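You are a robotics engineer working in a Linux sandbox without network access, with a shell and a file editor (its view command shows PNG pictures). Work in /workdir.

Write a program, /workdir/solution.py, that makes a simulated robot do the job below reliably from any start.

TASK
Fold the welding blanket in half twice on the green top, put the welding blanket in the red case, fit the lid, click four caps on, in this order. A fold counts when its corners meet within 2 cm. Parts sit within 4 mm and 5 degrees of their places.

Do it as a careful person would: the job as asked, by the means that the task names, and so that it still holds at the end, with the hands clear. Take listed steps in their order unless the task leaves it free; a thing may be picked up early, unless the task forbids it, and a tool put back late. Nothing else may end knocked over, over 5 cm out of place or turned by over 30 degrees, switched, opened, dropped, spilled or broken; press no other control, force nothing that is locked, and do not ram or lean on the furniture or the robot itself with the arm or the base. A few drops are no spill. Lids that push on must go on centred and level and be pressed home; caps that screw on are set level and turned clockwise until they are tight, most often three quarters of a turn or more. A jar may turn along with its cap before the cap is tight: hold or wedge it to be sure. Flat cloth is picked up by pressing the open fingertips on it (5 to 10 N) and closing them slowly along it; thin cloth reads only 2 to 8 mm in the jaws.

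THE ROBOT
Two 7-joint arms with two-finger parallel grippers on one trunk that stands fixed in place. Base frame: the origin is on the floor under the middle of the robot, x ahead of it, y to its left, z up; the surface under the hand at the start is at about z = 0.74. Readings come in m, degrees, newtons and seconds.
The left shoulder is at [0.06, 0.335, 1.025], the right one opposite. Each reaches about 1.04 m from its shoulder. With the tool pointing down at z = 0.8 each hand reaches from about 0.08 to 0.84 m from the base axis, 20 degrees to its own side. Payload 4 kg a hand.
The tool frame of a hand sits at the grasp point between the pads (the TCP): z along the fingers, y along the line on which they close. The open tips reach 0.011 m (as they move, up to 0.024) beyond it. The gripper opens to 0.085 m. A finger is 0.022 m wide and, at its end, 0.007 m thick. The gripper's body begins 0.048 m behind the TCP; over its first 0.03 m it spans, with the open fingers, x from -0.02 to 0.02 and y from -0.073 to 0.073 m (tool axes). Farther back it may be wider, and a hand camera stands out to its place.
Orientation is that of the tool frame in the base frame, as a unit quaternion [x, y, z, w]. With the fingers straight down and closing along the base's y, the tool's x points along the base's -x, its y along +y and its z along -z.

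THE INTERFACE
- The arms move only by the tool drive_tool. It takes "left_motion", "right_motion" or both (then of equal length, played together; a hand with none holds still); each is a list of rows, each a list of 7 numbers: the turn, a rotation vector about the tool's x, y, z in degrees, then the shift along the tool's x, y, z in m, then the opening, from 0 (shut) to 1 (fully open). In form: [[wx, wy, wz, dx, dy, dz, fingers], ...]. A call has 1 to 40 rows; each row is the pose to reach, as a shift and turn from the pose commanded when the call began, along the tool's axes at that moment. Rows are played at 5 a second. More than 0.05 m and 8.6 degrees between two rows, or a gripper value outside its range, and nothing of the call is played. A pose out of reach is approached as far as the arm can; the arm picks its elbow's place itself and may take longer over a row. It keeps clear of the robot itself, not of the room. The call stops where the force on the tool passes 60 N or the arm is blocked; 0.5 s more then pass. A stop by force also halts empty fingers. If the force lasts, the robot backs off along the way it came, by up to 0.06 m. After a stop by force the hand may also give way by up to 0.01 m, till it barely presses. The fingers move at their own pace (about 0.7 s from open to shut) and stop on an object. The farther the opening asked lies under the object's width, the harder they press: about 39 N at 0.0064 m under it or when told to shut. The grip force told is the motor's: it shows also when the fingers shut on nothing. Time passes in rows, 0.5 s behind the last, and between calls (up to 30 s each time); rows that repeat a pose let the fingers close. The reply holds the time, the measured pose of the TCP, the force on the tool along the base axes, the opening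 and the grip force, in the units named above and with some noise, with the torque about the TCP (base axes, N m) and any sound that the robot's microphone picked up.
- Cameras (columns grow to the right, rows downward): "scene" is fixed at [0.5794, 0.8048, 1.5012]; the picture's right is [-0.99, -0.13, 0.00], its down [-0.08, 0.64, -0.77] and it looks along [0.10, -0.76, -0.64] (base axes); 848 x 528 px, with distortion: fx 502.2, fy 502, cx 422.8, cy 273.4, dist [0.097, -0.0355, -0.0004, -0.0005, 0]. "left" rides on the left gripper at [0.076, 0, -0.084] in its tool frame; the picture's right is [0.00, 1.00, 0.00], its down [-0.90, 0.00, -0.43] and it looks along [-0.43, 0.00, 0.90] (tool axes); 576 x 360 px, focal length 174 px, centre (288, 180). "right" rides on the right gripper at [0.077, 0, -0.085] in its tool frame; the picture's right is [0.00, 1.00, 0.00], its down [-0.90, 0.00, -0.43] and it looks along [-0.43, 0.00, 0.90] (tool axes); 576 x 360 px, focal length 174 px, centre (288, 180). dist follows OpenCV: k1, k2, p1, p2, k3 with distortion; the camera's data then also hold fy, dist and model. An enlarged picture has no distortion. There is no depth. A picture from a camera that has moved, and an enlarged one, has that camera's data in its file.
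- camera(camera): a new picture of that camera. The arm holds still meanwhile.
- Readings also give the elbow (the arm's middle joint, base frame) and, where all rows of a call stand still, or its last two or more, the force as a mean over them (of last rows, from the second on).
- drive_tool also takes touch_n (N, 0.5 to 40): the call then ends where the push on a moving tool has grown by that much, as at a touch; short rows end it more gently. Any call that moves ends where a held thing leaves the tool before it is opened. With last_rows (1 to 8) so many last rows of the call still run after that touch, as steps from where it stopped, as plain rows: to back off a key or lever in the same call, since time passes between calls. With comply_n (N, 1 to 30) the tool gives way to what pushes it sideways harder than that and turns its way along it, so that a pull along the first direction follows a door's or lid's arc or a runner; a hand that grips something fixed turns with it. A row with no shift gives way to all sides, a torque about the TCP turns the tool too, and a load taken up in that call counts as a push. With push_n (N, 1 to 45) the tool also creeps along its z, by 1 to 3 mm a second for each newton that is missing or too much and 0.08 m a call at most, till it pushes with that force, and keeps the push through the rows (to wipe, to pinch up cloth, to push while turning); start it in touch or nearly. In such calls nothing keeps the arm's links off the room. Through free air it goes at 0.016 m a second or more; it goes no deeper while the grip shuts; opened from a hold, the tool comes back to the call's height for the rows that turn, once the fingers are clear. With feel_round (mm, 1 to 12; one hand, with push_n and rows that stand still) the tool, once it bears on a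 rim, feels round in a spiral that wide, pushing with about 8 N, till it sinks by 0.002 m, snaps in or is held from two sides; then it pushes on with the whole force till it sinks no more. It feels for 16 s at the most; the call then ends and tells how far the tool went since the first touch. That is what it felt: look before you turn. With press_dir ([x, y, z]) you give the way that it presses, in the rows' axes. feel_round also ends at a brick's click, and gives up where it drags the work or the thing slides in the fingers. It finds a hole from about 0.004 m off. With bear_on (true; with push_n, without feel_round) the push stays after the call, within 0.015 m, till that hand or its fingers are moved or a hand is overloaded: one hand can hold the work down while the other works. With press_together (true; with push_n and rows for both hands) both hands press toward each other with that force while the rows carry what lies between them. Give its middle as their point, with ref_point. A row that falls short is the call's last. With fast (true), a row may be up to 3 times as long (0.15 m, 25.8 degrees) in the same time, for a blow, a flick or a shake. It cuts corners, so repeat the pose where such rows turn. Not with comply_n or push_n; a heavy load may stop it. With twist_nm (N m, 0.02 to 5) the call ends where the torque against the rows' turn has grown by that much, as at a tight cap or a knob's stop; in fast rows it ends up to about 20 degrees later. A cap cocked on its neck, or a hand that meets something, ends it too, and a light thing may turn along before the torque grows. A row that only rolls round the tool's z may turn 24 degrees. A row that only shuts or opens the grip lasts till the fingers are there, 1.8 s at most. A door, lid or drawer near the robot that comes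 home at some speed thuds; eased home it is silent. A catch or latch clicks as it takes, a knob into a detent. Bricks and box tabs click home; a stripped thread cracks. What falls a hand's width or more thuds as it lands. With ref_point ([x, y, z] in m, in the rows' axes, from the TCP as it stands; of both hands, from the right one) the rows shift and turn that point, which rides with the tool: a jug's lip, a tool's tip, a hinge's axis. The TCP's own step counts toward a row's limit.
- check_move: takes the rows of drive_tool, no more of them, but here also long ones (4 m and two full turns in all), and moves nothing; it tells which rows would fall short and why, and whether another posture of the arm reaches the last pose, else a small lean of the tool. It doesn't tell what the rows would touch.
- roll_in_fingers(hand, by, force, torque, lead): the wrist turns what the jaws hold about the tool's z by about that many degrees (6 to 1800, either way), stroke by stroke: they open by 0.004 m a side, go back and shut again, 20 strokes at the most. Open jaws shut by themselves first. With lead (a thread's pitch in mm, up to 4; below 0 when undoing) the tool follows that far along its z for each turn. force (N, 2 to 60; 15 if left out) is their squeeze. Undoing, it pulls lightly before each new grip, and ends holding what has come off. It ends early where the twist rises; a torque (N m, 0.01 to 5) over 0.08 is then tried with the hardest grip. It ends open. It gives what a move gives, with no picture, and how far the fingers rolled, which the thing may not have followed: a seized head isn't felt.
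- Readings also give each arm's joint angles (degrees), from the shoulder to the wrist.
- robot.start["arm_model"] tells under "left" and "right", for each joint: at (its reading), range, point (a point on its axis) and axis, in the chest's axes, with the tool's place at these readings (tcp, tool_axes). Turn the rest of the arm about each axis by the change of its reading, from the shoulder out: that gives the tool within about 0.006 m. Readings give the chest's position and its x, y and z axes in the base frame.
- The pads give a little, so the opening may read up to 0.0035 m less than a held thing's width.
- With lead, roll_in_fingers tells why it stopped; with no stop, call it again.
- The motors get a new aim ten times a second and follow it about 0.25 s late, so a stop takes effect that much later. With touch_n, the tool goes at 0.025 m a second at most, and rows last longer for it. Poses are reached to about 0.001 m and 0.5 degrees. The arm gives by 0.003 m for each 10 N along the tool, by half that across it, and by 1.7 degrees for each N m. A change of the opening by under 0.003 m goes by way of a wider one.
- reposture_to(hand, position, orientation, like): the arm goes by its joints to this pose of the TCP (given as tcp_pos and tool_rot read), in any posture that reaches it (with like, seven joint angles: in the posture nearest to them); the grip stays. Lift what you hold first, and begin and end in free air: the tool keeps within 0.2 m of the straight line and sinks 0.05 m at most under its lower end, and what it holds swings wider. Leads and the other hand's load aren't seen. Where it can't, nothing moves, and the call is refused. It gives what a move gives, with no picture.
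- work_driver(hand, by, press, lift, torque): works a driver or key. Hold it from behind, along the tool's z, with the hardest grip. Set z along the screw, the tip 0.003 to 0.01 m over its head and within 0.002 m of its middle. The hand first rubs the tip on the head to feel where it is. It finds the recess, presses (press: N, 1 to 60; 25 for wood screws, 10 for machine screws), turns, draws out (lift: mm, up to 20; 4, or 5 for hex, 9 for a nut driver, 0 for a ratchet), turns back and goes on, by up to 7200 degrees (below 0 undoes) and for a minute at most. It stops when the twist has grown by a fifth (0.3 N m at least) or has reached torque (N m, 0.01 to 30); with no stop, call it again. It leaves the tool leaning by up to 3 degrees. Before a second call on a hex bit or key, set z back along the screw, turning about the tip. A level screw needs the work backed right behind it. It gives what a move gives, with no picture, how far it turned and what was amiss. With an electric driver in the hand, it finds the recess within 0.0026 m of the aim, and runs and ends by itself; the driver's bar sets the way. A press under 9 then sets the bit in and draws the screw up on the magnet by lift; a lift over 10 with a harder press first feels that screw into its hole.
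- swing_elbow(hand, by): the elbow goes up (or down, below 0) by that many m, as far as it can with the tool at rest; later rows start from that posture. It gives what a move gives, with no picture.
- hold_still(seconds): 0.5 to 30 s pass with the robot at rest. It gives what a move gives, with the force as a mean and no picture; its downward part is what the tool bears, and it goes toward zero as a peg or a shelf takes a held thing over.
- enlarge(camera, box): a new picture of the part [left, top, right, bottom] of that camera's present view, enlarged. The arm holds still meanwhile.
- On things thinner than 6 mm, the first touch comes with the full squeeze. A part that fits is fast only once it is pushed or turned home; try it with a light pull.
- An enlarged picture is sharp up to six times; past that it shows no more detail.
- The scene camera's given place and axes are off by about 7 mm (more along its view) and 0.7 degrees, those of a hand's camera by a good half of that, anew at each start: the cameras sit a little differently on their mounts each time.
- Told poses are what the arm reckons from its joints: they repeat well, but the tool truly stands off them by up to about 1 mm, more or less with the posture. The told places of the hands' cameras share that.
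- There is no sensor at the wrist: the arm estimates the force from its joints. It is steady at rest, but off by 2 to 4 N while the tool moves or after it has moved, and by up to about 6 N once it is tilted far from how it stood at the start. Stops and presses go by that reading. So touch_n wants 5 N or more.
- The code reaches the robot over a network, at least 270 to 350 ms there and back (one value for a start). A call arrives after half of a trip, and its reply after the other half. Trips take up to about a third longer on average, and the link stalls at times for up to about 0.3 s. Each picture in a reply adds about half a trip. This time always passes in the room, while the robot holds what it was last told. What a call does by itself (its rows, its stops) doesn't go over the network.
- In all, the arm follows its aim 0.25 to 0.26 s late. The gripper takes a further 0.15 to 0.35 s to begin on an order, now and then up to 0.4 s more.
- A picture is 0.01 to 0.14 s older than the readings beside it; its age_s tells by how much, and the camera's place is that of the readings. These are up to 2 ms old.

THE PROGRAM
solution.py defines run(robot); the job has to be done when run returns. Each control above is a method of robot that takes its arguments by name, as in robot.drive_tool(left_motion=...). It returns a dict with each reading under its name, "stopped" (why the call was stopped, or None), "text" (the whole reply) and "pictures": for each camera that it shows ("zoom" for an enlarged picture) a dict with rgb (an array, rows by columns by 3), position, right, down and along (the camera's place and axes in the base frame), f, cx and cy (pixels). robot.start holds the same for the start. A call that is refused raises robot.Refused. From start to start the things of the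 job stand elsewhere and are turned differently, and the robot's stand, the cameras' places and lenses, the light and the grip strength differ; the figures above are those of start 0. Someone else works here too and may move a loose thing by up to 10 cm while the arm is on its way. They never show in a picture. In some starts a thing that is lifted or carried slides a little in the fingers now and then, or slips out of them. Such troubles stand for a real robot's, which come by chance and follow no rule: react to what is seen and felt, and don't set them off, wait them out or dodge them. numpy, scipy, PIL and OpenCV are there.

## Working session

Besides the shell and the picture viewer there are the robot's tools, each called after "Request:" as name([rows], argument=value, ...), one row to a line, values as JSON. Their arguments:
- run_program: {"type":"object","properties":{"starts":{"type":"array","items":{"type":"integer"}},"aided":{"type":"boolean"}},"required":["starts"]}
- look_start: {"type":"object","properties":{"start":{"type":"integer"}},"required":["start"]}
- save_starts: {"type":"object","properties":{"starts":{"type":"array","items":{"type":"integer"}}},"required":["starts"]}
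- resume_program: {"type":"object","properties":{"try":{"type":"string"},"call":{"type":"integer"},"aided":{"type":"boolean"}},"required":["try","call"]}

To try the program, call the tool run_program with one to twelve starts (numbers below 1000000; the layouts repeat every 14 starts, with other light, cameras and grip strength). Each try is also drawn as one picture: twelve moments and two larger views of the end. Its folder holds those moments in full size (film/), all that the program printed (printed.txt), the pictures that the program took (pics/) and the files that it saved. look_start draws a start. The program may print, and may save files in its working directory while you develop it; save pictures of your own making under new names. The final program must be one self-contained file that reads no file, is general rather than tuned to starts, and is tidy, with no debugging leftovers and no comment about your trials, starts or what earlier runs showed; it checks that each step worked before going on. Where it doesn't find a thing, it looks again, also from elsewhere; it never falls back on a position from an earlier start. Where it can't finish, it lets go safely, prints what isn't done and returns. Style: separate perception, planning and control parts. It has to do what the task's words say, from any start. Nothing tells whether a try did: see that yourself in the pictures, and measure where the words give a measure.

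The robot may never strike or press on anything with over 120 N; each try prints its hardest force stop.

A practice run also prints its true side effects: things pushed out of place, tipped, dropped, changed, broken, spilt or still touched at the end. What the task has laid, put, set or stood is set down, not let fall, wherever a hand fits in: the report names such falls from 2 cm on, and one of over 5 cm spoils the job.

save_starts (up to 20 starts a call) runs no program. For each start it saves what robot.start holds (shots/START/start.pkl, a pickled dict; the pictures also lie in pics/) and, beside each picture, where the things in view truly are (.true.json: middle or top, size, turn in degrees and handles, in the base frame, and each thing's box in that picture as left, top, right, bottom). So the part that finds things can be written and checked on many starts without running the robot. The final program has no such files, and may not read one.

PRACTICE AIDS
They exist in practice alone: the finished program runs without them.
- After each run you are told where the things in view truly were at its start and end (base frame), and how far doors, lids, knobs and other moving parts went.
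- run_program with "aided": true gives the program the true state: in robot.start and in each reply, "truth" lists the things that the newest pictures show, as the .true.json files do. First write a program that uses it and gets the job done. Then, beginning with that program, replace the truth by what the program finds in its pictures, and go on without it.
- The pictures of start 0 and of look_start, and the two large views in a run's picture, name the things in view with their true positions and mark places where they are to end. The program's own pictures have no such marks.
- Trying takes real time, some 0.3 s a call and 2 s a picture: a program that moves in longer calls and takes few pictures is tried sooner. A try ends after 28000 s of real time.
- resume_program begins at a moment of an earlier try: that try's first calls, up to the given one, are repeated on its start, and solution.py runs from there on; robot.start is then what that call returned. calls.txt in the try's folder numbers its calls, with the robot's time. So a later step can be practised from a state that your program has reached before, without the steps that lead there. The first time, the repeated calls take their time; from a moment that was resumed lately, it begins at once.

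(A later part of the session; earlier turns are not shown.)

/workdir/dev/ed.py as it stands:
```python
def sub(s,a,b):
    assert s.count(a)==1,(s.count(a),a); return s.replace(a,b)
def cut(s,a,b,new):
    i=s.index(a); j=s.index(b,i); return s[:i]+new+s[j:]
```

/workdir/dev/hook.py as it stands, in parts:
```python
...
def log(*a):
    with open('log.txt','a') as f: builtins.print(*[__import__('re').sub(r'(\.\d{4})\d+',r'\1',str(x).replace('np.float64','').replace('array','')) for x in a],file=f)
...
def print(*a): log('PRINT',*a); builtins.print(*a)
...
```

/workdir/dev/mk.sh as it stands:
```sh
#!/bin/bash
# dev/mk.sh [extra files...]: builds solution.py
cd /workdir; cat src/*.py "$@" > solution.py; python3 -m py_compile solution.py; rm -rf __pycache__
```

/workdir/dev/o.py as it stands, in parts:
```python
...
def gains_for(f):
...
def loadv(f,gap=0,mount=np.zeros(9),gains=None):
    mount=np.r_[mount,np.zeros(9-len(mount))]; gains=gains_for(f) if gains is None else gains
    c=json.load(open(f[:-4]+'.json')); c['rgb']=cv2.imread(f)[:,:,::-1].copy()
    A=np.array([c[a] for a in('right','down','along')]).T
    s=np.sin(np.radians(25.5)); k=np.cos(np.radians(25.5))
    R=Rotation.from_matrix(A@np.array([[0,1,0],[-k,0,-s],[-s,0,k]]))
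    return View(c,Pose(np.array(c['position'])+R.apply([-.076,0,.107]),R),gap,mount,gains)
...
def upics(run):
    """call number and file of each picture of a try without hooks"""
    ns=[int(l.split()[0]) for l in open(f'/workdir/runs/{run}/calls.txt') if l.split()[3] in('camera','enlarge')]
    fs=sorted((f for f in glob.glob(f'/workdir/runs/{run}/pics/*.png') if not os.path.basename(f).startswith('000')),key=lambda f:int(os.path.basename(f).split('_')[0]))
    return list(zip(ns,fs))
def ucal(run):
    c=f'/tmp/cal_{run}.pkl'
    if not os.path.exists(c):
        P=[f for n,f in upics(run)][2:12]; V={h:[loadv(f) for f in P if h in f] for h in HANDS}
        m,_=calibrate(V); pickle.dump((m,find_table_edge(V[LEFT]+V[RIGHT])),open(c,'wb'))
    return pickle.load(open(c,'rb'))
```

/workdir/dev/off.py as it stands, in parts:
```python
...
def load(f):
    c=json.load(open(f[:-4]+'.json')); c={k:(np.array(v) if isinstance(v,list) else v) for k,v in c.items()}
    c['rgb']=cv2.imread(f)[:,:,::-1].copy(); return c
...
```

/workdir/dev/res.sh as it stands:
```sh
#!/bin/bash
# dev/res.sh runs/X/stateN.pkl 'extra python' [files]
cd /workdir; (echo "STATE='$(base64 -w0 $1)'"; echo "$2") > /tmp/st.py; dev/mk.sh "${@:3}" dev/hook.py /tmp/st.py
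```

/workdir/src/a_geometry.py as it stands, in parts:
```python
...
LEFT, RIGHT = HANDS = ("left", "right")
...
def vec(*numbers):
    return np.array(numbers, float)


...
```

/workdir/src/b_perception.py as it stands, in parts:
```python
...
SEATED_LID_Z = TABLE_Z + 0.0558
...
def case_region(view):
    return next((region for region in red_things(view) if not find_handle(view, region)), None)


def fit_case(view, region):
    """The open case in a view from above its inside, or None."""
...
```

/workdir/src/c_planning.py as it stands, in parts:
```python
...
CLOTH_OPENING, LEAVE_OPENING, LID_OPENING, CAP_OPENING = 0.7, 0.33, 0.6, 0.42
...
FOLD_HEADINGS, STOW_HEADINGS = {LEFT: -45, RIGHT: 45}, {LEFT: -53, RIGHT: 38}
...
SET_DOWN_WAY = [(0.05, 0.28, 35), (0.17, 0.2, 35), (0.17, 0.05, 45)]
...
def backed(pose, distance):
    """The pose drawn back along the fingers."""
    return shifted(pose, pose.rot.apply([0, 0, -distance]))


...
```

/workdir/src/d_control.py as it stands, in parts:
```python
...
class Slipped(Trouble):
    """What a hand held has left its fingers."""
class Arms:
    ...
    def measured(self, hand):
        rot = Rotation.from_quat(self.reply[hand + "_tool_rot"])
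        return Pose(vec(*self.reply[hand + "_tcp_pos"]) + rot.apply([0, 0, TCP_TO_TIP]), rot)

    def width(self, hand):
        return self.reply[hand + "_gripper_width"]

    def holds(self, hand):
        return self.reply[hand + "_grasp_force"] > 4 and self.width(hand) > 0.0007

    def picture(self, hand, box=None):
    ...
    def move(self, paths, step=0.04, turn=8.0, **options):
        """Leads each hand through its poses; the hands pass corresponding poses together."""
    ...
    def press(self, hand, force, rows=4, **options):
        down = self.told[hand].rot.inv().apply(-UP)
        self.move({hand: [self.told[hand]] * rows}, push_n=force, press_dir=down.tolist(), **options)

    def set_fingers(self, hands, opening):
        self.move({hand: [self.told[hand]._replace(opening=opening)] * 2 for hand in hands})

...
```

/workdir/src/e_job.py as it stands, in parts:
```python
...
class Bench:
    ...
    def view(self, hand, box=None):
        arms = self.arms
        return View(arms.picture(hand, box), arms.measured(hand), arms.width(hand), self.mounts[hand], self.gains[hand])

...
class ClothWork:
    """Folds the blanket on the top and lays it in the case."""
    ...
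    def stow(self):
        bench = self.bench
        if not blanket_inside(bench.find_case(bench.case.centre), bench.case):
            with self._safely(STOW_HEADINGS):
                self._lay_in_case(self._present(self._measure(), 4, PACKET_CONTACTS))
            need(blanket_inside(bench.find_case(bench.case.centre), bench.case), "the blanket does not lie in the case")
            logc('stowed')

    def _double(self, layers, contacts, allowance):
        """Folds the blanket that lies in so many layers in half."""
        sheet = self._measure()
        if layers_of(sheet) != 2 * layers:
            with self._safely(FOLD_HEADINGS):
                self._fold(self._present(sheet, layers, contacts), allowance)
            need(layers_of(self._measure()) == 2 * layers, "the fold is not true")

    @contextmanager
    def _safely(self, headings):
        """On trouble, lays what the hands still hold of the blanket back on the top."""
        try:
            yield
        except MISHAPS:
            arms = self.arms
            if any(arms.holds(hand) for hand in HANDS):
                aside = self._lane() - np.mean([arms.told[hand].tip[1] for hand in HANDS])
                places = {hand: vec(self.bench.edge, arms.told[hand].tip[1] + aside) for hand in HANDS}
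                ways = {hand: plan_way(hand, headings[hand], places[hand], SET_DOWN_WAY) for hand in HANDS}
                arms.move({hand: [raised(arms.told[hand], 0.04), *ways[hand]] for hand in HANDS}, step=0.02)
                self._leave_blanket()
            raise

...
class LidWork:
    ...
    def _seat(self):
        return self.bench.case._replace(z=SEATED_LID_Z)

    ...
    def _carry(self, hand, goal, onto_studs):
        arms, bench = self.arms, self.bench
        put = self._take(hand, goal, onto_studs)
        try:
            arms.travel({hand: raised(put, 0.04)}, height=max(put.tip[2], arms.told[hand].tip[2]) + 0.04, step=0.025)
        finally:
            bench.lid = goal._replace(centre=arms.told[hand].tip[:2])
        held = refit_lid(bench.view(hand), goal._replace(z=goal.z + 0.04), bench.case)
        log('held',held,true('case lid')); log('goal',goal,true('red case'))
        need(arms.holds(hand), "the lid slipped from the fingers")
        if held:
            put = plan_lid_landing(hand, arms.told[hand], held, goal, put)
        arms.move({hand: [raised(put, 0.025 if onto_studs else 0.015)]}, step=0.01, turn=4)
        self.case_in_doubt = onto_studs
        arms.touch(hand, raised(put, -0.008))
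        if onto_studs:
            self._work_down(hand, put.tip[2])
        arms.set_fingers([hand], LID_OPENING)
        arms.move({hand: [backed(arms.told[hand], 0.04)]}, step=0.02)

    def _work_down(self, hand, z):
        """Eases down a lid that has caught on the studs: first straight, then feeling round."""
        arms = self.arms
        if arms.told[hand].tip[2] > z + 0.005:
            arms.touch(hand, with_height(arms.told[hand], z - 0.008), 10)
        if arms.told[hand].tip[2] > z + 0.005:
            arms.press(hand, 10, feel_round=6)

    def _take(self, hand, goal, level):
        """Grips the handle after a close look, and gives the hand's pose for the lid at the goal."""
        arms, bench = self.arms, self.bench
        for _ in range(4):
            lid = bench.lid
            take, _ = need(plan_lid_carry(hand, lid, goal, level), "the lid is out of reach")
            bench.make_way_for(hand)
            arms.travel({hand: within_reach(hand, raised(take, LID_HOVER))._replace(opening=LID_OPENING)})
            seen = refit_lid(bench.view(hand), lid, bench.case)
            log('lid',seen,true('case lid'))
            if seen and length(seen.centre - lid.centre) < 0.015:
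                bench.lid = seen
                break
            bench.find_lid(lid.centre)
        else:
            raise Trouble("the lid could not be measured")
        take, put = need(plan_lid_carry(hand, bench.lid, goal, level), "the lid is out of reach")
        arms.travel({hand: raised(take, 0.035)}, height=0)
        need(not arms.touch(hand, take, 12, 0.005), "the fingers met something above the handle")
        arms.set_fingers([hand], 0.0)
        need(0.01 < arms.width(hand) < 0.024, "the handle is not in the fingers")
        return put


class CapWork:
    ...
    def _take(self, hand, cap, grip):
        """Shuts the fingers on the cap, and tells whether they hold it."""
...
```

View /tmp/m.png

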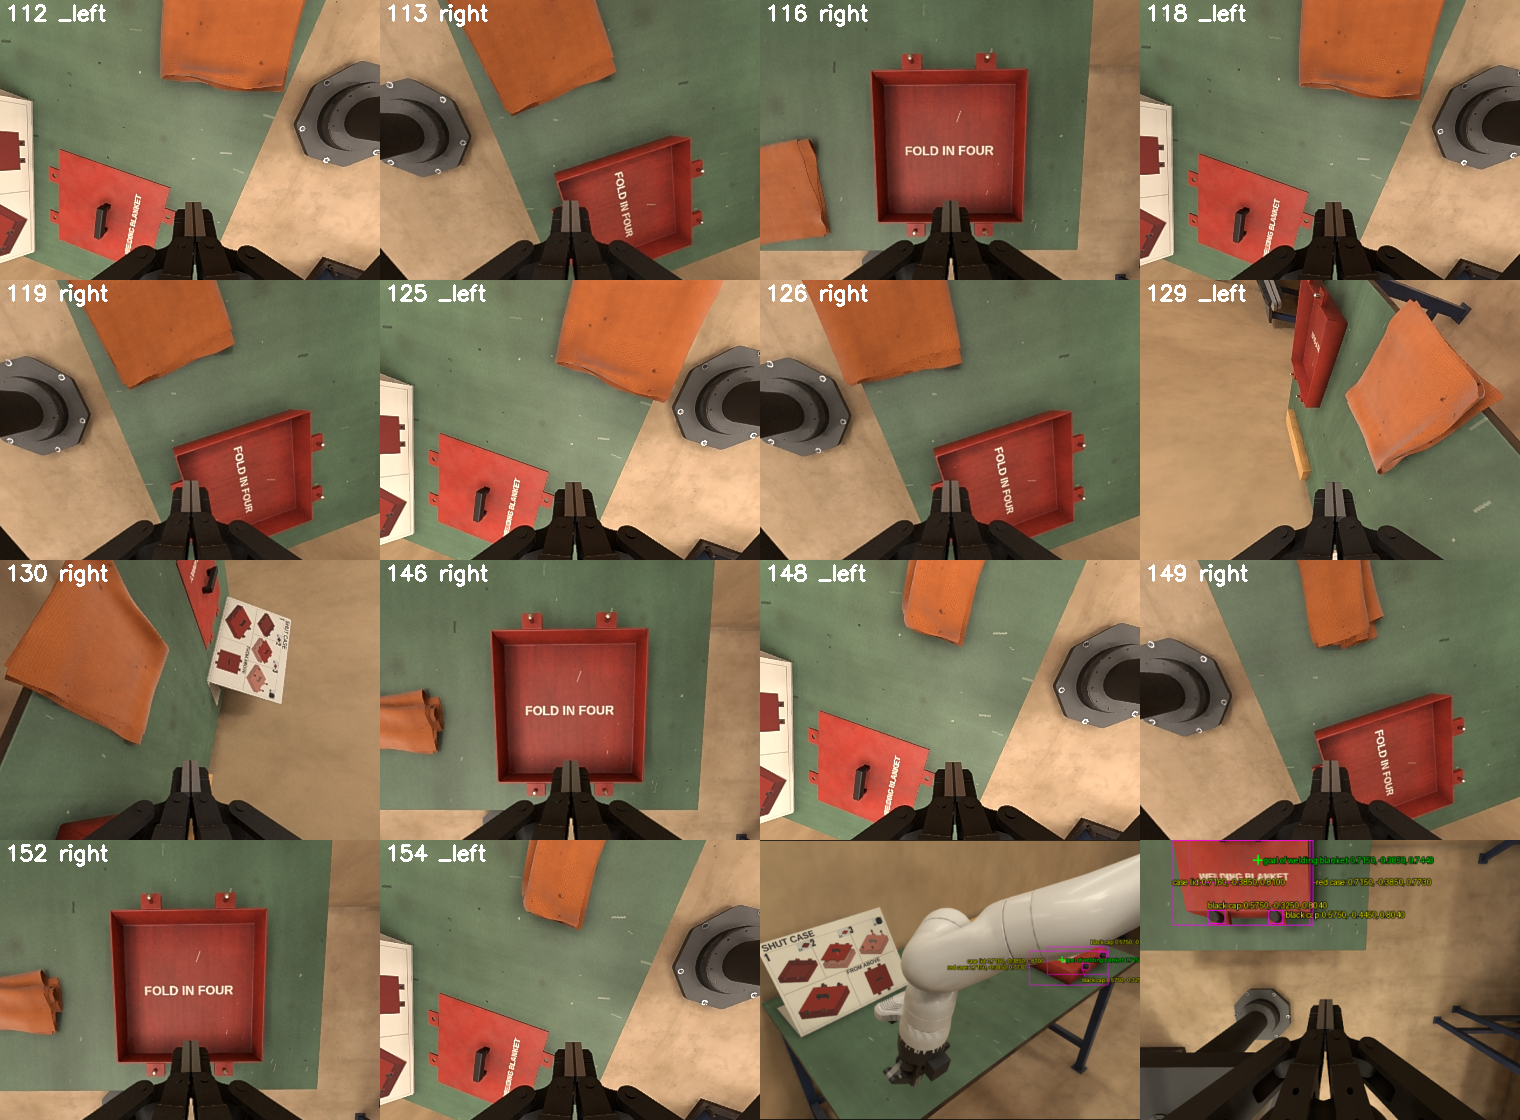

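```bash
cd /workdir && cat > solution.py <<'E'
import cv2, numpy as np
def run(robot):
    print([l for l in robot.start['text'].splitlines() if any(k in l for k in ('width','grasp','tcp','stop','heard','ft_force'))])
    ims=[robot.camera(camera=c)['pictures'][c]['rgb'][:,:,::-1] for c in ('left','right')]
    s=robot.camera(camera='scene')['pictures']['scene']['rgb'][:,:,::-1]
    cv2.imwrite('v.png',np.hstack(ims+[cv2.resize(s,(576,360))]))
E
grep -n "_WAY\|THICKEST\|OVERHANG\|GRIP_IN\|GRIP_OUT\|HEADINGS" src/c_planning.py; grep -n "^def edge_pose" -A42 src/c_planning.py
```

```text
13:OVERHANG = {1: (0.014, 0.023, 0.027), 2: (0.013, 0.021, 0.024), 4: (0.015, 0.025, 0.033)}
15:THICKEST = {1: 0.007, 2: 0.008, 4: 0.02}
16:GRIP_OUT, GRIP_IN = 0.0115, 0.025
17:FOLD_HEADINGS, STOW_HEADINGS = {LEFT: -45, RIGHT: 45}, {LEFT: -53, RIGHT: 38}
25:BESIDE_WAY = [(0.0, 0.12, 3), (-0.0215, 0.07, 0), (-0.0215, 0.03, 0), (-0.0215, -0.004, 0)]
26:LIFT_WAY = [(-0.008, 0.05, 15)]
27:HANG_WAY = [(-0.011, 0.2, 40), (-0.026, 0.4, 50), (-0.041, 0.405, 50), (-0.041, 0.405, 50), (-0.041, 0.29, 45)]
28:DRAW_WAY = [(0.019, 0.28, 45), (0.119, 0.23, 42), (0.264, 0.19, 33), (0.224, 0.185, 40), (0.187, 0.155, 42)]
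29:LAY_WAY = [(0.08, 0.095, 35), (0.04, 0.055, 30), (0.014, 0.03, 24), (0.0, 0.013, 20)]
30:SET_DOWN_WAY = [(0.05, 0.28, 35), (0.17, 0.2, 35), (0.17, 0.05, 45)]
31:HOIST_WAY = [(0.019, 0.12, 25), (0.089, 0.22, 25), (0.119, 0.28, 25)]
32:OVER_CASE_WAY = [(-0.035, 0.28, 25), (0.065, 0.27, 20)]
33:INTO_CASE_WAY = {
41:LEAVE_WAY = [(-0.038, 0.008, 0.0), (-0.04, 0.03, 0.01), (-0.03, 0.06, 0.135)]
136:    beside = plan_way(hand, heading, place + [0, 0.06 * SIDE[hand]], BESIDE_WAY)
137:    return [*beside, edge_pose(hand, heading, place - [GRIP_OUT, 0], -0.004, 0)]
116:def edge_pose(hand, heading, place, height, pitch):
117-    """The hand at the blanket's side with one finger above the other. It is pitched less where
118-    the arm would not reach, and turned further inward where the elbow would not bend so far."""
119-    for _ in range(70):
120-        pose = Pose(at_height(place, CLOTH_Z + height), about("y", pitch) * aim(heading, 70, 90 * SIDE[hand]))
121-        if arm_span(hand, pose) < LEAST_SPAN:
122-            heading -= SIDE[hand]
123-        elif not reaches(hand, pose, 0.007):
124-            pitch -= 1
125-        else:
126-            break
127-    return pose
128-
129-
130-def plan_way(hand, heading, reference, way):
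131-    return [edge_pose(hand, heading, reference + [ahead, 0], height, pitch) for ahead, height, pitch in way]
132-
133-
134-def plan_edge_approach(hand, heading, place):
135-    """Down in front of the top's edge beside the blanket, then along the edge onto its corner."""
136-    beside = plan_way(hand, heading, place + [0, 0.06 * SIDE[hand]], BESIDE_WAY)
137-    return [*beside, edge_pose(hand, heading, place - [GRIP_OUT, 0], -0.004, 0)]
138-
139-
140-def plan_landing(tail, offsets, sheet):
141-    """Where the fingertips end so that the held corners come down on the tail's. The hands keep
142-    their distance; a strip has its corners on the right, so there that side alone sets the y."""
143-    ahead = {hand: tail[hand][0] + offsets[hand][0] for hand in HANDS}
144-    guides = HANDS if sheet.size[1] > 0.75 * BLANKET_SIDE else [RIGHT]
145-    aside = np.mean([tail[hand][1] - sheet.near[hand][1] for hand in guides])
146-    return {hand: vec(ahead[hand], sheet.near[hand][1] + offsets[hand][1] + aside) for hand in HANDS}
147-
148-
149-def plan_stowing(grips, case):
150-    """Each hand's reference for its way into the case, with a little slack in the held side."""
151-    middle = (grips[LEFT] + grips[RIGHT]) / 2
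152-    return {hand: case.centre + STOW_ALLOWANCE + grips[hand] - middle - [0, 0.003 * SIDE[hand]] for hand in HANDS}
153-
154-
155-def jaws_at(pose, opening):
156-    """The pose at an opening, shifted so that the lower finger stays clear of the top's edge."""
157-    across = pose.rot.apply([0, 1, 0])
158-    return Pose(pose.tip + at_height(across, 0) * np.sign(across[2]) * opening * FULL_OPENING / 2, pose.rot, opening)
```

Request:
resume_program(try="089_start107", call=135, aided=true)

```text
start 107: the program ran to its end; ended at 344 s after 3 calls; force stops 0; side effects: weld blanket is still touched; picture: runs/090_start107/film.png
truly, at the start (base frame, m): welding blanket middle [0.76, 0.05, 0.741], its own corners [[0.55, 0.25, 0.741], [0.563, -0.151, 0.741], [0.961, -0.144, 0.741], [0.948, 0.257, 0.741]], 100% lying open; green top top [0.87, 0.05, 0.74], turned -90.0 degrees; blanket case top [0.715, -0.335, 0.744], turned -90.0 degrees; case lid middle [0.777, 0.445, 0.758], turned -91.0 degrees; black cap middle [0.696, 0.638, 0.748], turned -48.0 degrees; black cap middle [0.588, 0.351, 0.748], turned 152.0 degrees; black cap middle [0.525, 0.15, 0.748], turned 139.0 degrees; black cap middle [0.567, 0.479, 0.748], turned 111.0 degrees; red case middle [0.715, -0.335, 0.773], turned -90.0 degrees
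truly, at the end (base frame, m): welding blanket middle [0.646, 0.027, 0.949], its own corners [[0.62, -0.062, 1.037], [0.621, -0.052, 1.029], [0.623, -0.063, 1.032], [0.616, -0.054, 1.037]], 8% lying open; green top top [0.87, 0.05, 0.74], turned -90.0 degrees; blanket case top [0.715, -0.335, 0.744], turned -90.0 degrees; case lid middle [0.777, 0.445, 0.758], turned -91.0 degrees; black cap middle [0.696, 0.638, 0.748], turned -48.0 degrees; black cap middle [0.588, 0.351, 0.748], turned 152.0 degrees; black cap middle [0.57, 0.413, 0.748], turned 170.0 degrees; black cap middle [0.567, 0.479, 0.748], turned 111.0 degrees; red case middle [0.715, -0.335, 0.773], turned -90.0 degrees
['left_tcp_pos: [0.6217, 0.1223, 1.0327]', 'left_ft_force: [0.5, -5.9, -1.5]', 'left_gripper_width: 0.0056', 'left_grasp_force: 3.9', 'right_tcp_pos: [0.6172, -0.0542, 1.0344]', 'right_ft_force: [-0.8, -0.6, -0.5]', 'right_gripper_width: 0.0044', 'right_grasp_force: 26.1']
```

```bash
cd /workdir && python3 - <<'E'
import glob,re,numpy as np
A=[];B=[];C=[]
for f in sorted(glob.glob('runs/0[4-8]*_start*/log.txt')):
    for l in open(f):
        r=[(float(w),int(g)) for w,g in re.findall(r' w([\d.]+) g(\d+)',l)]
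        if '[_lead' in l: A+=r
        elif '[follow<_carry' in l and '!!' not in l: B+=r
        elif '[follow<travel<_carry' in l and '!!' not in l: C+=r
for n,X in(('cloth',A),('cap',B),('lid',C)):
    X=np.array(X); print(n,len(X),'w',np.sort(X[:,0])[:14],'g',X[np.argsort(X[:,1])[:14]].tolist())
E
sed -n 25,42p src/c_planning.py | grep -v "^[A-Z_]*WAY = \[" ; grep -n "CAP_SQUEEZE\b.*=\|LID_OPENING.*=" src/c_planning.py; grep -n "holds" src/*.py | cut -c1-140
cat > /tmp/t.py <<'E'
def steps_of(bench):
    def go():
        a=bench.arms; a.told[RIGHT]=a.told[RIGHT]._replace(opening=0.0); print(a.told[RIGHT].tip)
        a.press(RIGHT,10); print(a.told[RIGHT].tip,a.reply['right_ft_force'],a.reply['time'])
        if a.told[RIGHT].tip[2]>.809:
            a.press(RIGHT,10); print(a.told[RIGHT].tip,a.reply['right_ft_force'],a.reply['time'])
        a.set_fingers([RIGHT],LID_OPENING); print(a.measured(RIGHT).tip,a.reply['right_ft_force'])
        a.move({RIGHT: [backed(a.told[RIGHT], 0.04)]}, step=0.02); print(a.measured(RIGHT).tip)
        bench.view(RIGHT)
    return [('t',go,1)]
E
dev/mk.sh dev/hook.py /tmp/t.py
```

```text
cloth 2032 w [0.0015 0.0015 0.0015 0.0015 0.0015 0.0015 0.0015 0.0015 0.0015 0.0015
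 0.0015 0.0015 0.0015 0.0015] g [[0.0043, 20.0], [0.0043, 20.0], [0.0043, 20.0], [0.0043, 20.0], [0.0043, 20.0], [0.0043, 20.0], [0.0027, 20.0], [0.0027, 20.0], [0.0027, 20.0], [0.0027, 20.0], [0.0027, 20.0], [0.0027, 20.0], [0.0027, 20.0], [0.0027, 20.0]]
cap 437 w [0.016  0.0161 0.0161 0.0212 0.0212 0.0212 0.0213 0.0215 0.0215 0.0215
 0.0215 0.0215 0.0215 0.0215] g [[0.0215, 6.0], [0.0216, 6.0], [0.0216, 6.0], [0.0216, 6.0], [0.0219, 6.0], [0.0216, 6.0], [0.0216, 6.0], [0.0216, 6.0], [0.0215, 6.0], [0.0215, 6.0], [0.0216, 6.0], [0.0216, 6.0], [0.0219, 6.0], [0.0216, 6.0]]
lid 98 w [0.0155 0.0155 0.0155 0.0156 0.0156 0.0156 0.0156 0.0156 0.0156 0.0156
 0.0156 0.0156 0.0156 0.0156] g [[0.0159, 19.0], [0.016, 20.0], [0.0159, 20.0], [0.0159, 20.0], [0.0158, 21.0], [0.016, 21.0], [0.0158, 22.0], [0.0157, 24.0], [0.016, 24.0], [0.0159, 24.0], [0.0156, 24.0], [0.0156, 24.0], [0.0159, 24.0], [0.0156, 25.0]]
INTO_CASE_WAY = {
    LEFT: [(0.07, 0.22, 20), (0.07, 0.19, 20), (0.04, 0.15, 25),
           (-0.015, 0.1, 35), (-0.055, 0.064, 42), (-0.072, 0.062, 42)],
    RIGHT: [(0.074, 0.22, 20), (0.093, 0.19, 22), (0.06, 0.145, 30),
            (0.0, 0.088, 42), (-0.05, 0.047, 52), (-0.072, 0.042, 52)]}
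# By the blanket's layers: how much further it is drawn each time, till its tail lies wholly on the top.
DRAWS = {1: (0.0, 0.012, 0.025, 0.04), 2: (-0.005, 0.005, 0.018, 0.033)}
# The way out of a fold: ahead, outward and up.

8:CLOTH_OPENING, LEAVE_OPENING, LID_OPENING, CAP_OPENING = 0.7, 0.33, 0.6, 0.42
9:CAP_SQUEEZE = 0.0033
src/d_control.py:31:    def holds(self, hand):
src/e_job.py:41:                if arms.holds(hand):
src/e_job.py:188:            if any(arms.holds(hand) for hand in HANDS):
src/e_job.py:281:        if bunched or not all(map(arms.holds, HANDS)):
src/e_job.py:293:        if not all(self.arms.holds(hand) for hand in HANDS):
src/e_job.py:380:        need(arms.holds(hand), "the lid slipped from the fingers")
src/e_job.py:441:                if self.arms.holds(RIGHT):
src/e_job.py:546:        if not arms.holds(hand) or abs(arms.width(hand) - width) > 0.002:
src/e_job.py:555:        if not self.arms.holds(hand):
```

Request:
resume_program(try="089_start109", call=158, aided=true)

```text
start 109: the program ran to its end; ended at 425 s after 7 calls; force stops 0; side effects: none; picture: runs/091_start109/film.png
truly, at the start (base frame, m): welding blanket middle [0.737, -0.022, 0.741], its own corners [[0.531, 0.181, 0.741], [0.539, -0.22, 0.741], [0.936, -0.219, 0.741], [0.929, 0.183, 0.741]], 100% lying open; green top top [0.87, 0.0, 0.74], turned -90.0 degrees; blanket case top [0.715, -0.385, 0.744], turned -90.0 degrees; case lid middle [0.736, 0.461, 0.758], turned -1.0 degrees; black cap middle [0.765, 0.249, 0.748], turned -90.0 degrees; black cap middle [0.575, 0.284, 0.748], turned -173.0 degrees; black cap middle [0.572, 0.336, 0.748], turned 79.0 degrees; black cap middle [0.567, 0.424, 0.748], turned 35.0 degrees
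truly, at the end (base frame, m): welding blanket middle [0.712, -0.388, 0.748], its own corners [[0.619, -0.476, 0.75], [0.619, -0.48, 0.745], [0.62, -0.483, 0.746], [0.616, -0.474, 0.749]], 26% lying open; blanket case top [0.715, -0.385, 0.744], turned -90.0 degrees; case lid middle [0.716, -0.386, 0.81], turned -90.0 degrees; black cap middle [0.765, 0.249, 0.748], turned -90.0 degrees; black cap middle [0.575, 0.284, 0.748], turned -173.0 degrees; black cap middle [0.572, 0.336, 0.748], turned 79.0 degrees; black cap middle [0.567, 0.424, 0.748], turned 35.0 degrees; red case middle [0.715, -0.385, 0.773], turned -90.0 degrees
[ 0.7166 -0.3862  0.8173]
[ 0.7167 -0.3859  0.8165] [-8.3, 2.2, 6.5] 412.7
[ 0.7167 -0.386   0.8164] [-8.1, 2.0, 6.4] 414.4
[ 0.717  -0.3862  0.816 ] [-2.3, -0.5, -0.6]
[ 0.7173 -0.3865  0.8497]
The job is done.
```

```bash
cd /workdir && python3 - <<'E'
import glob,re,numpy as np
np.set_printoptions(precision=1,suppress=True)
num=lambda s:np.array([float(x) for x in re.findall(r'-?\d+\.\d*',s)])
for f in sorted(glob.glob('runs/0[6-8]*_start*/log.txt')):
    L=open(f).read().splitlines()
    for i,l in enumerate(L):
        if l.startswith('goal') and 'z0.7958' in l and 'T(' in l:
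            g=num(l)[:2]; t=num(l.split('T(')[1])[:2]
            k=[j for j in range(i,min(i+5,len(L))) if '[touch<_carry' in L[j]]
            if not k: continue
            p0=num(L[k[0]-1].split(' r [')[1])[:3]; p=num(L[k[0]].split(' r [')[1])[:3]
            print(f[5:-8],t[1],'goal',1000*(g-t),'above',1000*(p0[:2]-t),'touch',1000*(p[:2]-t),'CAUGHT' if p[2]>.81 else '')
E
grep -n "^def plan_lid_landing" -A18 src/c_planning.py; grep -n "^def fit_case" -A22 src/b_perception.py
```

```text
069_start24 -0.485 goal [ 1.4 -1.3] above [ 2.6 -1.6] touch [ 1.4 -1.2] CAUGHT
069_start34 -0.385 goal [ 2.5 -0.6] above [ 3.1 -0.7] touch [ 2.  -0.6] CAUGHT
069_start66 -0.485 goal [ 1.9 -1.7] above [ 1.3 -1.7] touch [ 1.5 -1.4] CAUGHT
069_start68 -0.485 goal [ 1.4 -1.5] above [ 1.1 -1.3] touch [ 1.5 -1.7] 
069_start73 -0.385 goal [ 2.3 -2.5] above [ 1.  -2.3] touch [ 0.6 -0.7] CAUGHT
069_start73 -0.385 goal [ 2.1 -2.2] above [ 2.5 -2.4] touch [ 1.4 -2. ] CAUGHT
069_start75 -0.385 goal [ 1.4 -0.9] above [ 1.5 -1.2] touch [ 1.4 -0.1] CAUGHT
069_start8 -0.485 goal [1.  0.7] above [0.7 1.8] touch [0.5 1.2] 
085_start91 -0.385 goal [ 1.1 -0.8] above [ 1.1 -0.1] touch [0.9 0.1] 
085_start95 -0.385 goal [ 1.2 -0.5] above [ 0.7 -0.8] touch [ 0.4 -0.2] 
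085_start99 -0.285 goal [ 1.1 -0.6] above [ 0.7 -0.7] touch [ 1.1 -0.3] 
212:def plan_lid_landing(hand, pose, held, goal, planned):
213-    """The hand's pose that brings the held lid, level, to the goal. It is the planned one unless
214-    the handle has slid along the pads or tipped between them."""
215-    pads = pose.rot.apply([0, 1, 0])
216-    level = Rotation.from_rotvec(-pads * (held.tilt.as_rotvec() @ pads))
217-    lever = pose.tip - at_height(held.centre, held.z)
218-    landing = Pose(at_height(goal.centre, goal.z) + level.apply(lever - pads * (lever @ pads)), level * pose.rot)
219-    has_slid = length((landing.tip - planned.tip)[:2]) > 0.003 or angle_between(landing.rot, planned.rot) > 1.5
220-    return landing if has_slid and reaches(hand, raised(landing, 0.025), 0.004) else planned
221-
222-
223-def cap_pose(place, z, heading, lean):
224-    """The hand round a cap that rests at height z, its lowest edge just clear of that surface."""
225-    rise = 0.003 + 0.011 * abs(np.sin(np.radians(lean)))
226-    return backed(Pose(at_height(place, z + 0.011), aim(heading, lean)), (rise - 0.011) / np.cos(np.radians(lean)))
227-
228-
229-def hand_points(pose):
230-    """Points on the fingers, opened for a cap, on the gripper's body and on its camera."""
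370:def fit_case(view, region):
371-    """The open case in a view from above its inside, or None."""
372-    centre, _, yaw = cv2.minAreaRect(view.plane_map(RIM_Z)[region].astype(np.float32))
373-    case = fit_plate(view, region, [Plate(vec(*centre), yaw + extra, RIM_Z) for extra in (0, 45, 90, 135)], False)
374-    if not case or plate_distance(case, view.origin[:2]) > 0 or abs(case.z - RIM_Z) > 0.008:
375-        return None
376-    return fit_to_height(view, case, RIM_Z)._replace(yaw=wrap(case.yaw + 90, 180) - 90)
377-
378-
379-def case_shift(views, case):
380-    """How far the case has been moved, by the parts of its rim that show beside the held packet;
381-    zero unless that is plain."""
382-    rim = np.vstack([view.outline(view.red, view.green, RIM_Z)[0] for view in views])
383-    rim = rim[plate_distance(case, rim) < 0.12][::3]
384-    steps = np.arange(-0.108, 0.109, 0.003)
385-    shifts = sorted((vec(x, y) for x in steps for y in steps), key=length)
386-    votes = [np.sum(np.maximum(0, 1 - np.abs(plate_distance(case, rim - shift)) / 0.012)) for shift in shifts]
387-    best = shifts[np.argmax(votes)]
388-    return best if length(best) > 0.008 and max(votes) > max(0.6 * len(rim), votes[0] + 10, 40) else 0 * best
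389-
390-
391-def fit_to_height(view, plate, z):
392-    """The plate moved along the line of sight to a height that is known."""
```

```bash
cd /workdir && cat > /tmp/e.py <<'E'
import sys; sys.path.insert(0,'dev')
from ed import *
s=open('src/d_control.py').read()
s=sub(s,'''        return self.reply[hand + "_grasp_force"] > 4 and self.width(hand) > 0.0007
''','''        squeezing = self.told[hand].opening == 0 or self.reply[hand + "_grasp_force"] > 4
        return squeezing and self.width(hand) > 0.0007
''')
open('src/d_control.py','w').write(s)
s=open('src/c_planning.py').read()
s=sub(s,'HOIST_WAY = [','PUT_BACK_WAY = [(0.2, 0.25, 20), (0.21, 0.19, 20), (0.18, 0.15, 25), (0.12, 0.095, 28), (0.058, 0.02, 20)]\nHOIST_WAY = [')
s=sub(s,'CAP_SQUEEZE = 0.0033\n','CAP_SQUEEZE = 0.0033\n# The seat of the lid shows a little further out than it is.\nSEAT_ALLOWANCE = (-0.0012, 0.0008)\n')
open('src/c_planning.py','w').write(s)
s=open('src/e_job.py').read()
s=sub(s,'''        if onto_studs:
            self._work_down(hand, put.tip[2])
''','''        if onto_studs and arms.told[hand].tip[2] > put.tip[2] + 0.005:
            arms.press(hand, 10, feel_round=4)
''')
s=cut(s,'    def _work_down','    def _take(self, hand, goal, level)','')
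s=sub(s,'return self.bench.case._replace(z=SEATED_LID_Z)','return self.bench.case._replace(centre=self.bench.case.centre + SEAT_ALLOWANCE, z=SEATED_LID_Z)')
s=sub(s,'self._safely(STOW_HEADINGS)','self._safely(STOW_HEADINGS, PUT_BACK_WAY)')
s=sub(s,'self._safely(FOLD_HEADINGS)','self._safely(FOLD_HEADINGS, SET_DOWN_WAY)')
s=sub(s,'def _safely(self, headings):','def _safely(self, headings, way):')
s=sub(s,'places[hand], SET_DOWN_WAY) for','places[hand], way) for')
open('src/e_job.py','w').write(s)
E
python3 /tmp/e.py
python3 - <<'E'
exec(open('/workdir/dev/o.py').read())
R=pickle.load(open('/tmp/runs.pkl','rb')); R[107]='089_start107'; pickle.dump(R,open('/tmp/runs.pkl','wb'))
m,edge=ucal('089_start107'); P=upics('089_start107')
g={h:gains_for([f for _,f in P if h in f][0]) for h in HANDS}
v=loadv(dict(P)[116],mount=m[RIGHT]); c=fit_case(v,case_region(v)); print(c,edge)
pickle.dump(dict(mounts=m,gains=g,edge=edge,case=('P',*c),lid=('P',vec(.777,.445),-91,.7435,Rotation.identity()),blanket=vec(.59,.03),caps=[],_bend={LEFT:-1,RIGHT:-1},_k=4),open('/tmp/s107.pkl','wb'))
E
cat > /tmp/t.py <<'E'

_st=ClothWork.stow
def _stow(self,first=[1]):
    if first:
        first.pop(); a=self.arms
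        for h in HANDS: a.told[h]=a.told[h]._replace(opening=0.0)
        with self._safely(STOW_HEADINGS,PUT_BACK_WAY):
            for h in DROP:
                a.set_fingers([h],.5); p=a.told[h]; a.move({h:[backed(p,.03)]}); a.set_fingers([h],0.); a.move({h:[p._replace(opening=0.)]})
            raise Slipped('test')
    _st(self)
ClothWork.stow=_stow
E
dev/res.sh /tmp/s107.pkl 'ONLY=[4]; DROP=[]' /tmp/t.py
```

```text
P([ 0.716  -0.3367] -89.9 z0.7895 t[0. 0.]) 0.5114510242386927
```

Request:
resume_program(try="089_start107", call=135, aided=true)

```text
start 107: the program ran to its end; ended at 481 s after 44 calls; force stops 0; side effects: none; picture: runs/092_start107/film.png
truly, at the start (base frame, m): welding blanket middle [0.76, 0.05, 0.741], its own corners [[0.55, 0.25, 0.741], [0.563, -0.151, 0.741], [0.961, -0.144, 0.741], [0.948, 0.257, 0.741]], 100% lying open; green top top [0.87, 0.05, 0.74], turned -90.0 degrees; blanket case top [0.715, -0.335, 0.744], turned -90.0 degrees; case lid middle [0.777, 0.445, 0.758], turned -91.0 degrees; black cap middle [0.696, 0.638, 0.748], turned -48.0 degrees; black cap middle [0.588, 0.351, 0.748], turned 152.0 degrees; black cap middle [0.525, 0.15, 0.748], turned 139.0 degrees; black cap middle [0.567, 0.479, 0.748], turned 111.0 degrees; red case middle [0.715, -0.335, 0.773], turned -90.0 degrees
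truly, at the end (base frame, m): welding blanket middle [0.712, -0.333, 0.749], its own corners [[0.617, -0.417, 0.75], [0.616, -0.419, 0.745], [0.617, -0.421, 0.746], [0.613, -0.412, 0.748]], 25% lying open; green top top [0.87, 0.05, 0.74], turned -90.0 degrees; blanket case top [0.715, -0.335, 0.744], turned -90.0 degrees; case lid middle [0.777, 0.445, 0.758], turned -91.0 degrees; black cap middle [0.696, 0.638, 0.748], turned -48.0 degrees; black cap middle [0.588, 0.351, 0.748], turned 152.0 degrees; black cap middle [0.57, 0.413, 0.748], turned 170.0 degrees; black cap middle [0.567, 0.479, 0.748], turned 111.0 degrees; red case middle [0.715, -0.335, 0.773], turned -90.0 degrees
Trying to put it in the case: test.
The job is done.
```

```bash
cd /workdir && dev/res.sh /tmp/s107.pkl 'ONLY=[4]; DROP=[LEFT]' /tmp/t.py
```

```text
(no output)
```

Request:
resume_program(try="089_start107", call=135, aided=true)

```text
start 107: the program ran to its end; ended at 436 s after 38 calls; force stops 0; side effects: none; picture: runs/093_start107/film.png
truly, at the start (base frame, m): welding blanket middle [0.76, 0.05, 0.741], its own corners [[0.55, 0.25, 0.741], [0.563, -0.151, 0.741], [0.961, -0.144, 0.741], [0.948, 0.257, 0.741]], 100% lying open; green top top [0.87, 0.05, 0.74], turned -90.0 degrees; blanket case top [0.715, -0.335, 0.744], turned -90.0 degrees; case lid middle [0.777, 0.445, 0.758], turned -91.0 degrees; black cap middle [0.696, 0.638, 0.748], turned -48.0 degrees; black cap middle [0.588, 0.351, 0.748], turned 152.0 degrees; black cap middle [0.525, 0.15, 0.748], turned 139.0 degrees; black cap middle [0.567, 0.479, 0.748], turned 111.0 degrees; red case middle [0.715, -0.335, 0.773], turned -90.0 degrees
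truly, at the end (base frame, m): welding blanket middle [0.654, -0.022, 0.757], its own corners [[0.544, -0.057, 0.747], [0.544, -0.056, 0.741], [0.543, -0.061, 0.743], [0.541, -0.049, 0.744]], 16% lying open; green top top [0.87, 0.05, 0.74], turned -90.0 degrees; blanket case top [0.715, -0.335, 0.744], turned -90.0 degrees; case lid middle [0.777, 0.445, 0.758], turned -91.0 degrees; black cap middle [0.696, 0.638, 0.748], turned -48.0 degrees; black cap middle [0.588, 0.351, 0.748], turned 152.0 degrees; black cap middle [0.57, 0.413, 0.748], turned 170.0 degrees; black cap middle [0.567, 0.479, 0.748], turned 111.0 degrees; red case middle [0.715, -0.335, 0.773], turned -90.0 degrees
Trying to put it in the case: test.
Trying to put it in the case: the blanket does not lie as it should.
Trying to put it in the case: the blanket does not lie as it should.
Trying to put it in the case: the blanket does not lie as it should.
Trying to put it in the case: the blanket does not lie as it should.
Not done: put it in the case.
```

```bash
cd /workdir && python3 dev/final.py; cp solution.py /tmp/sol_094.py
```

```text
leftovers []
1882 lines; long: []
```

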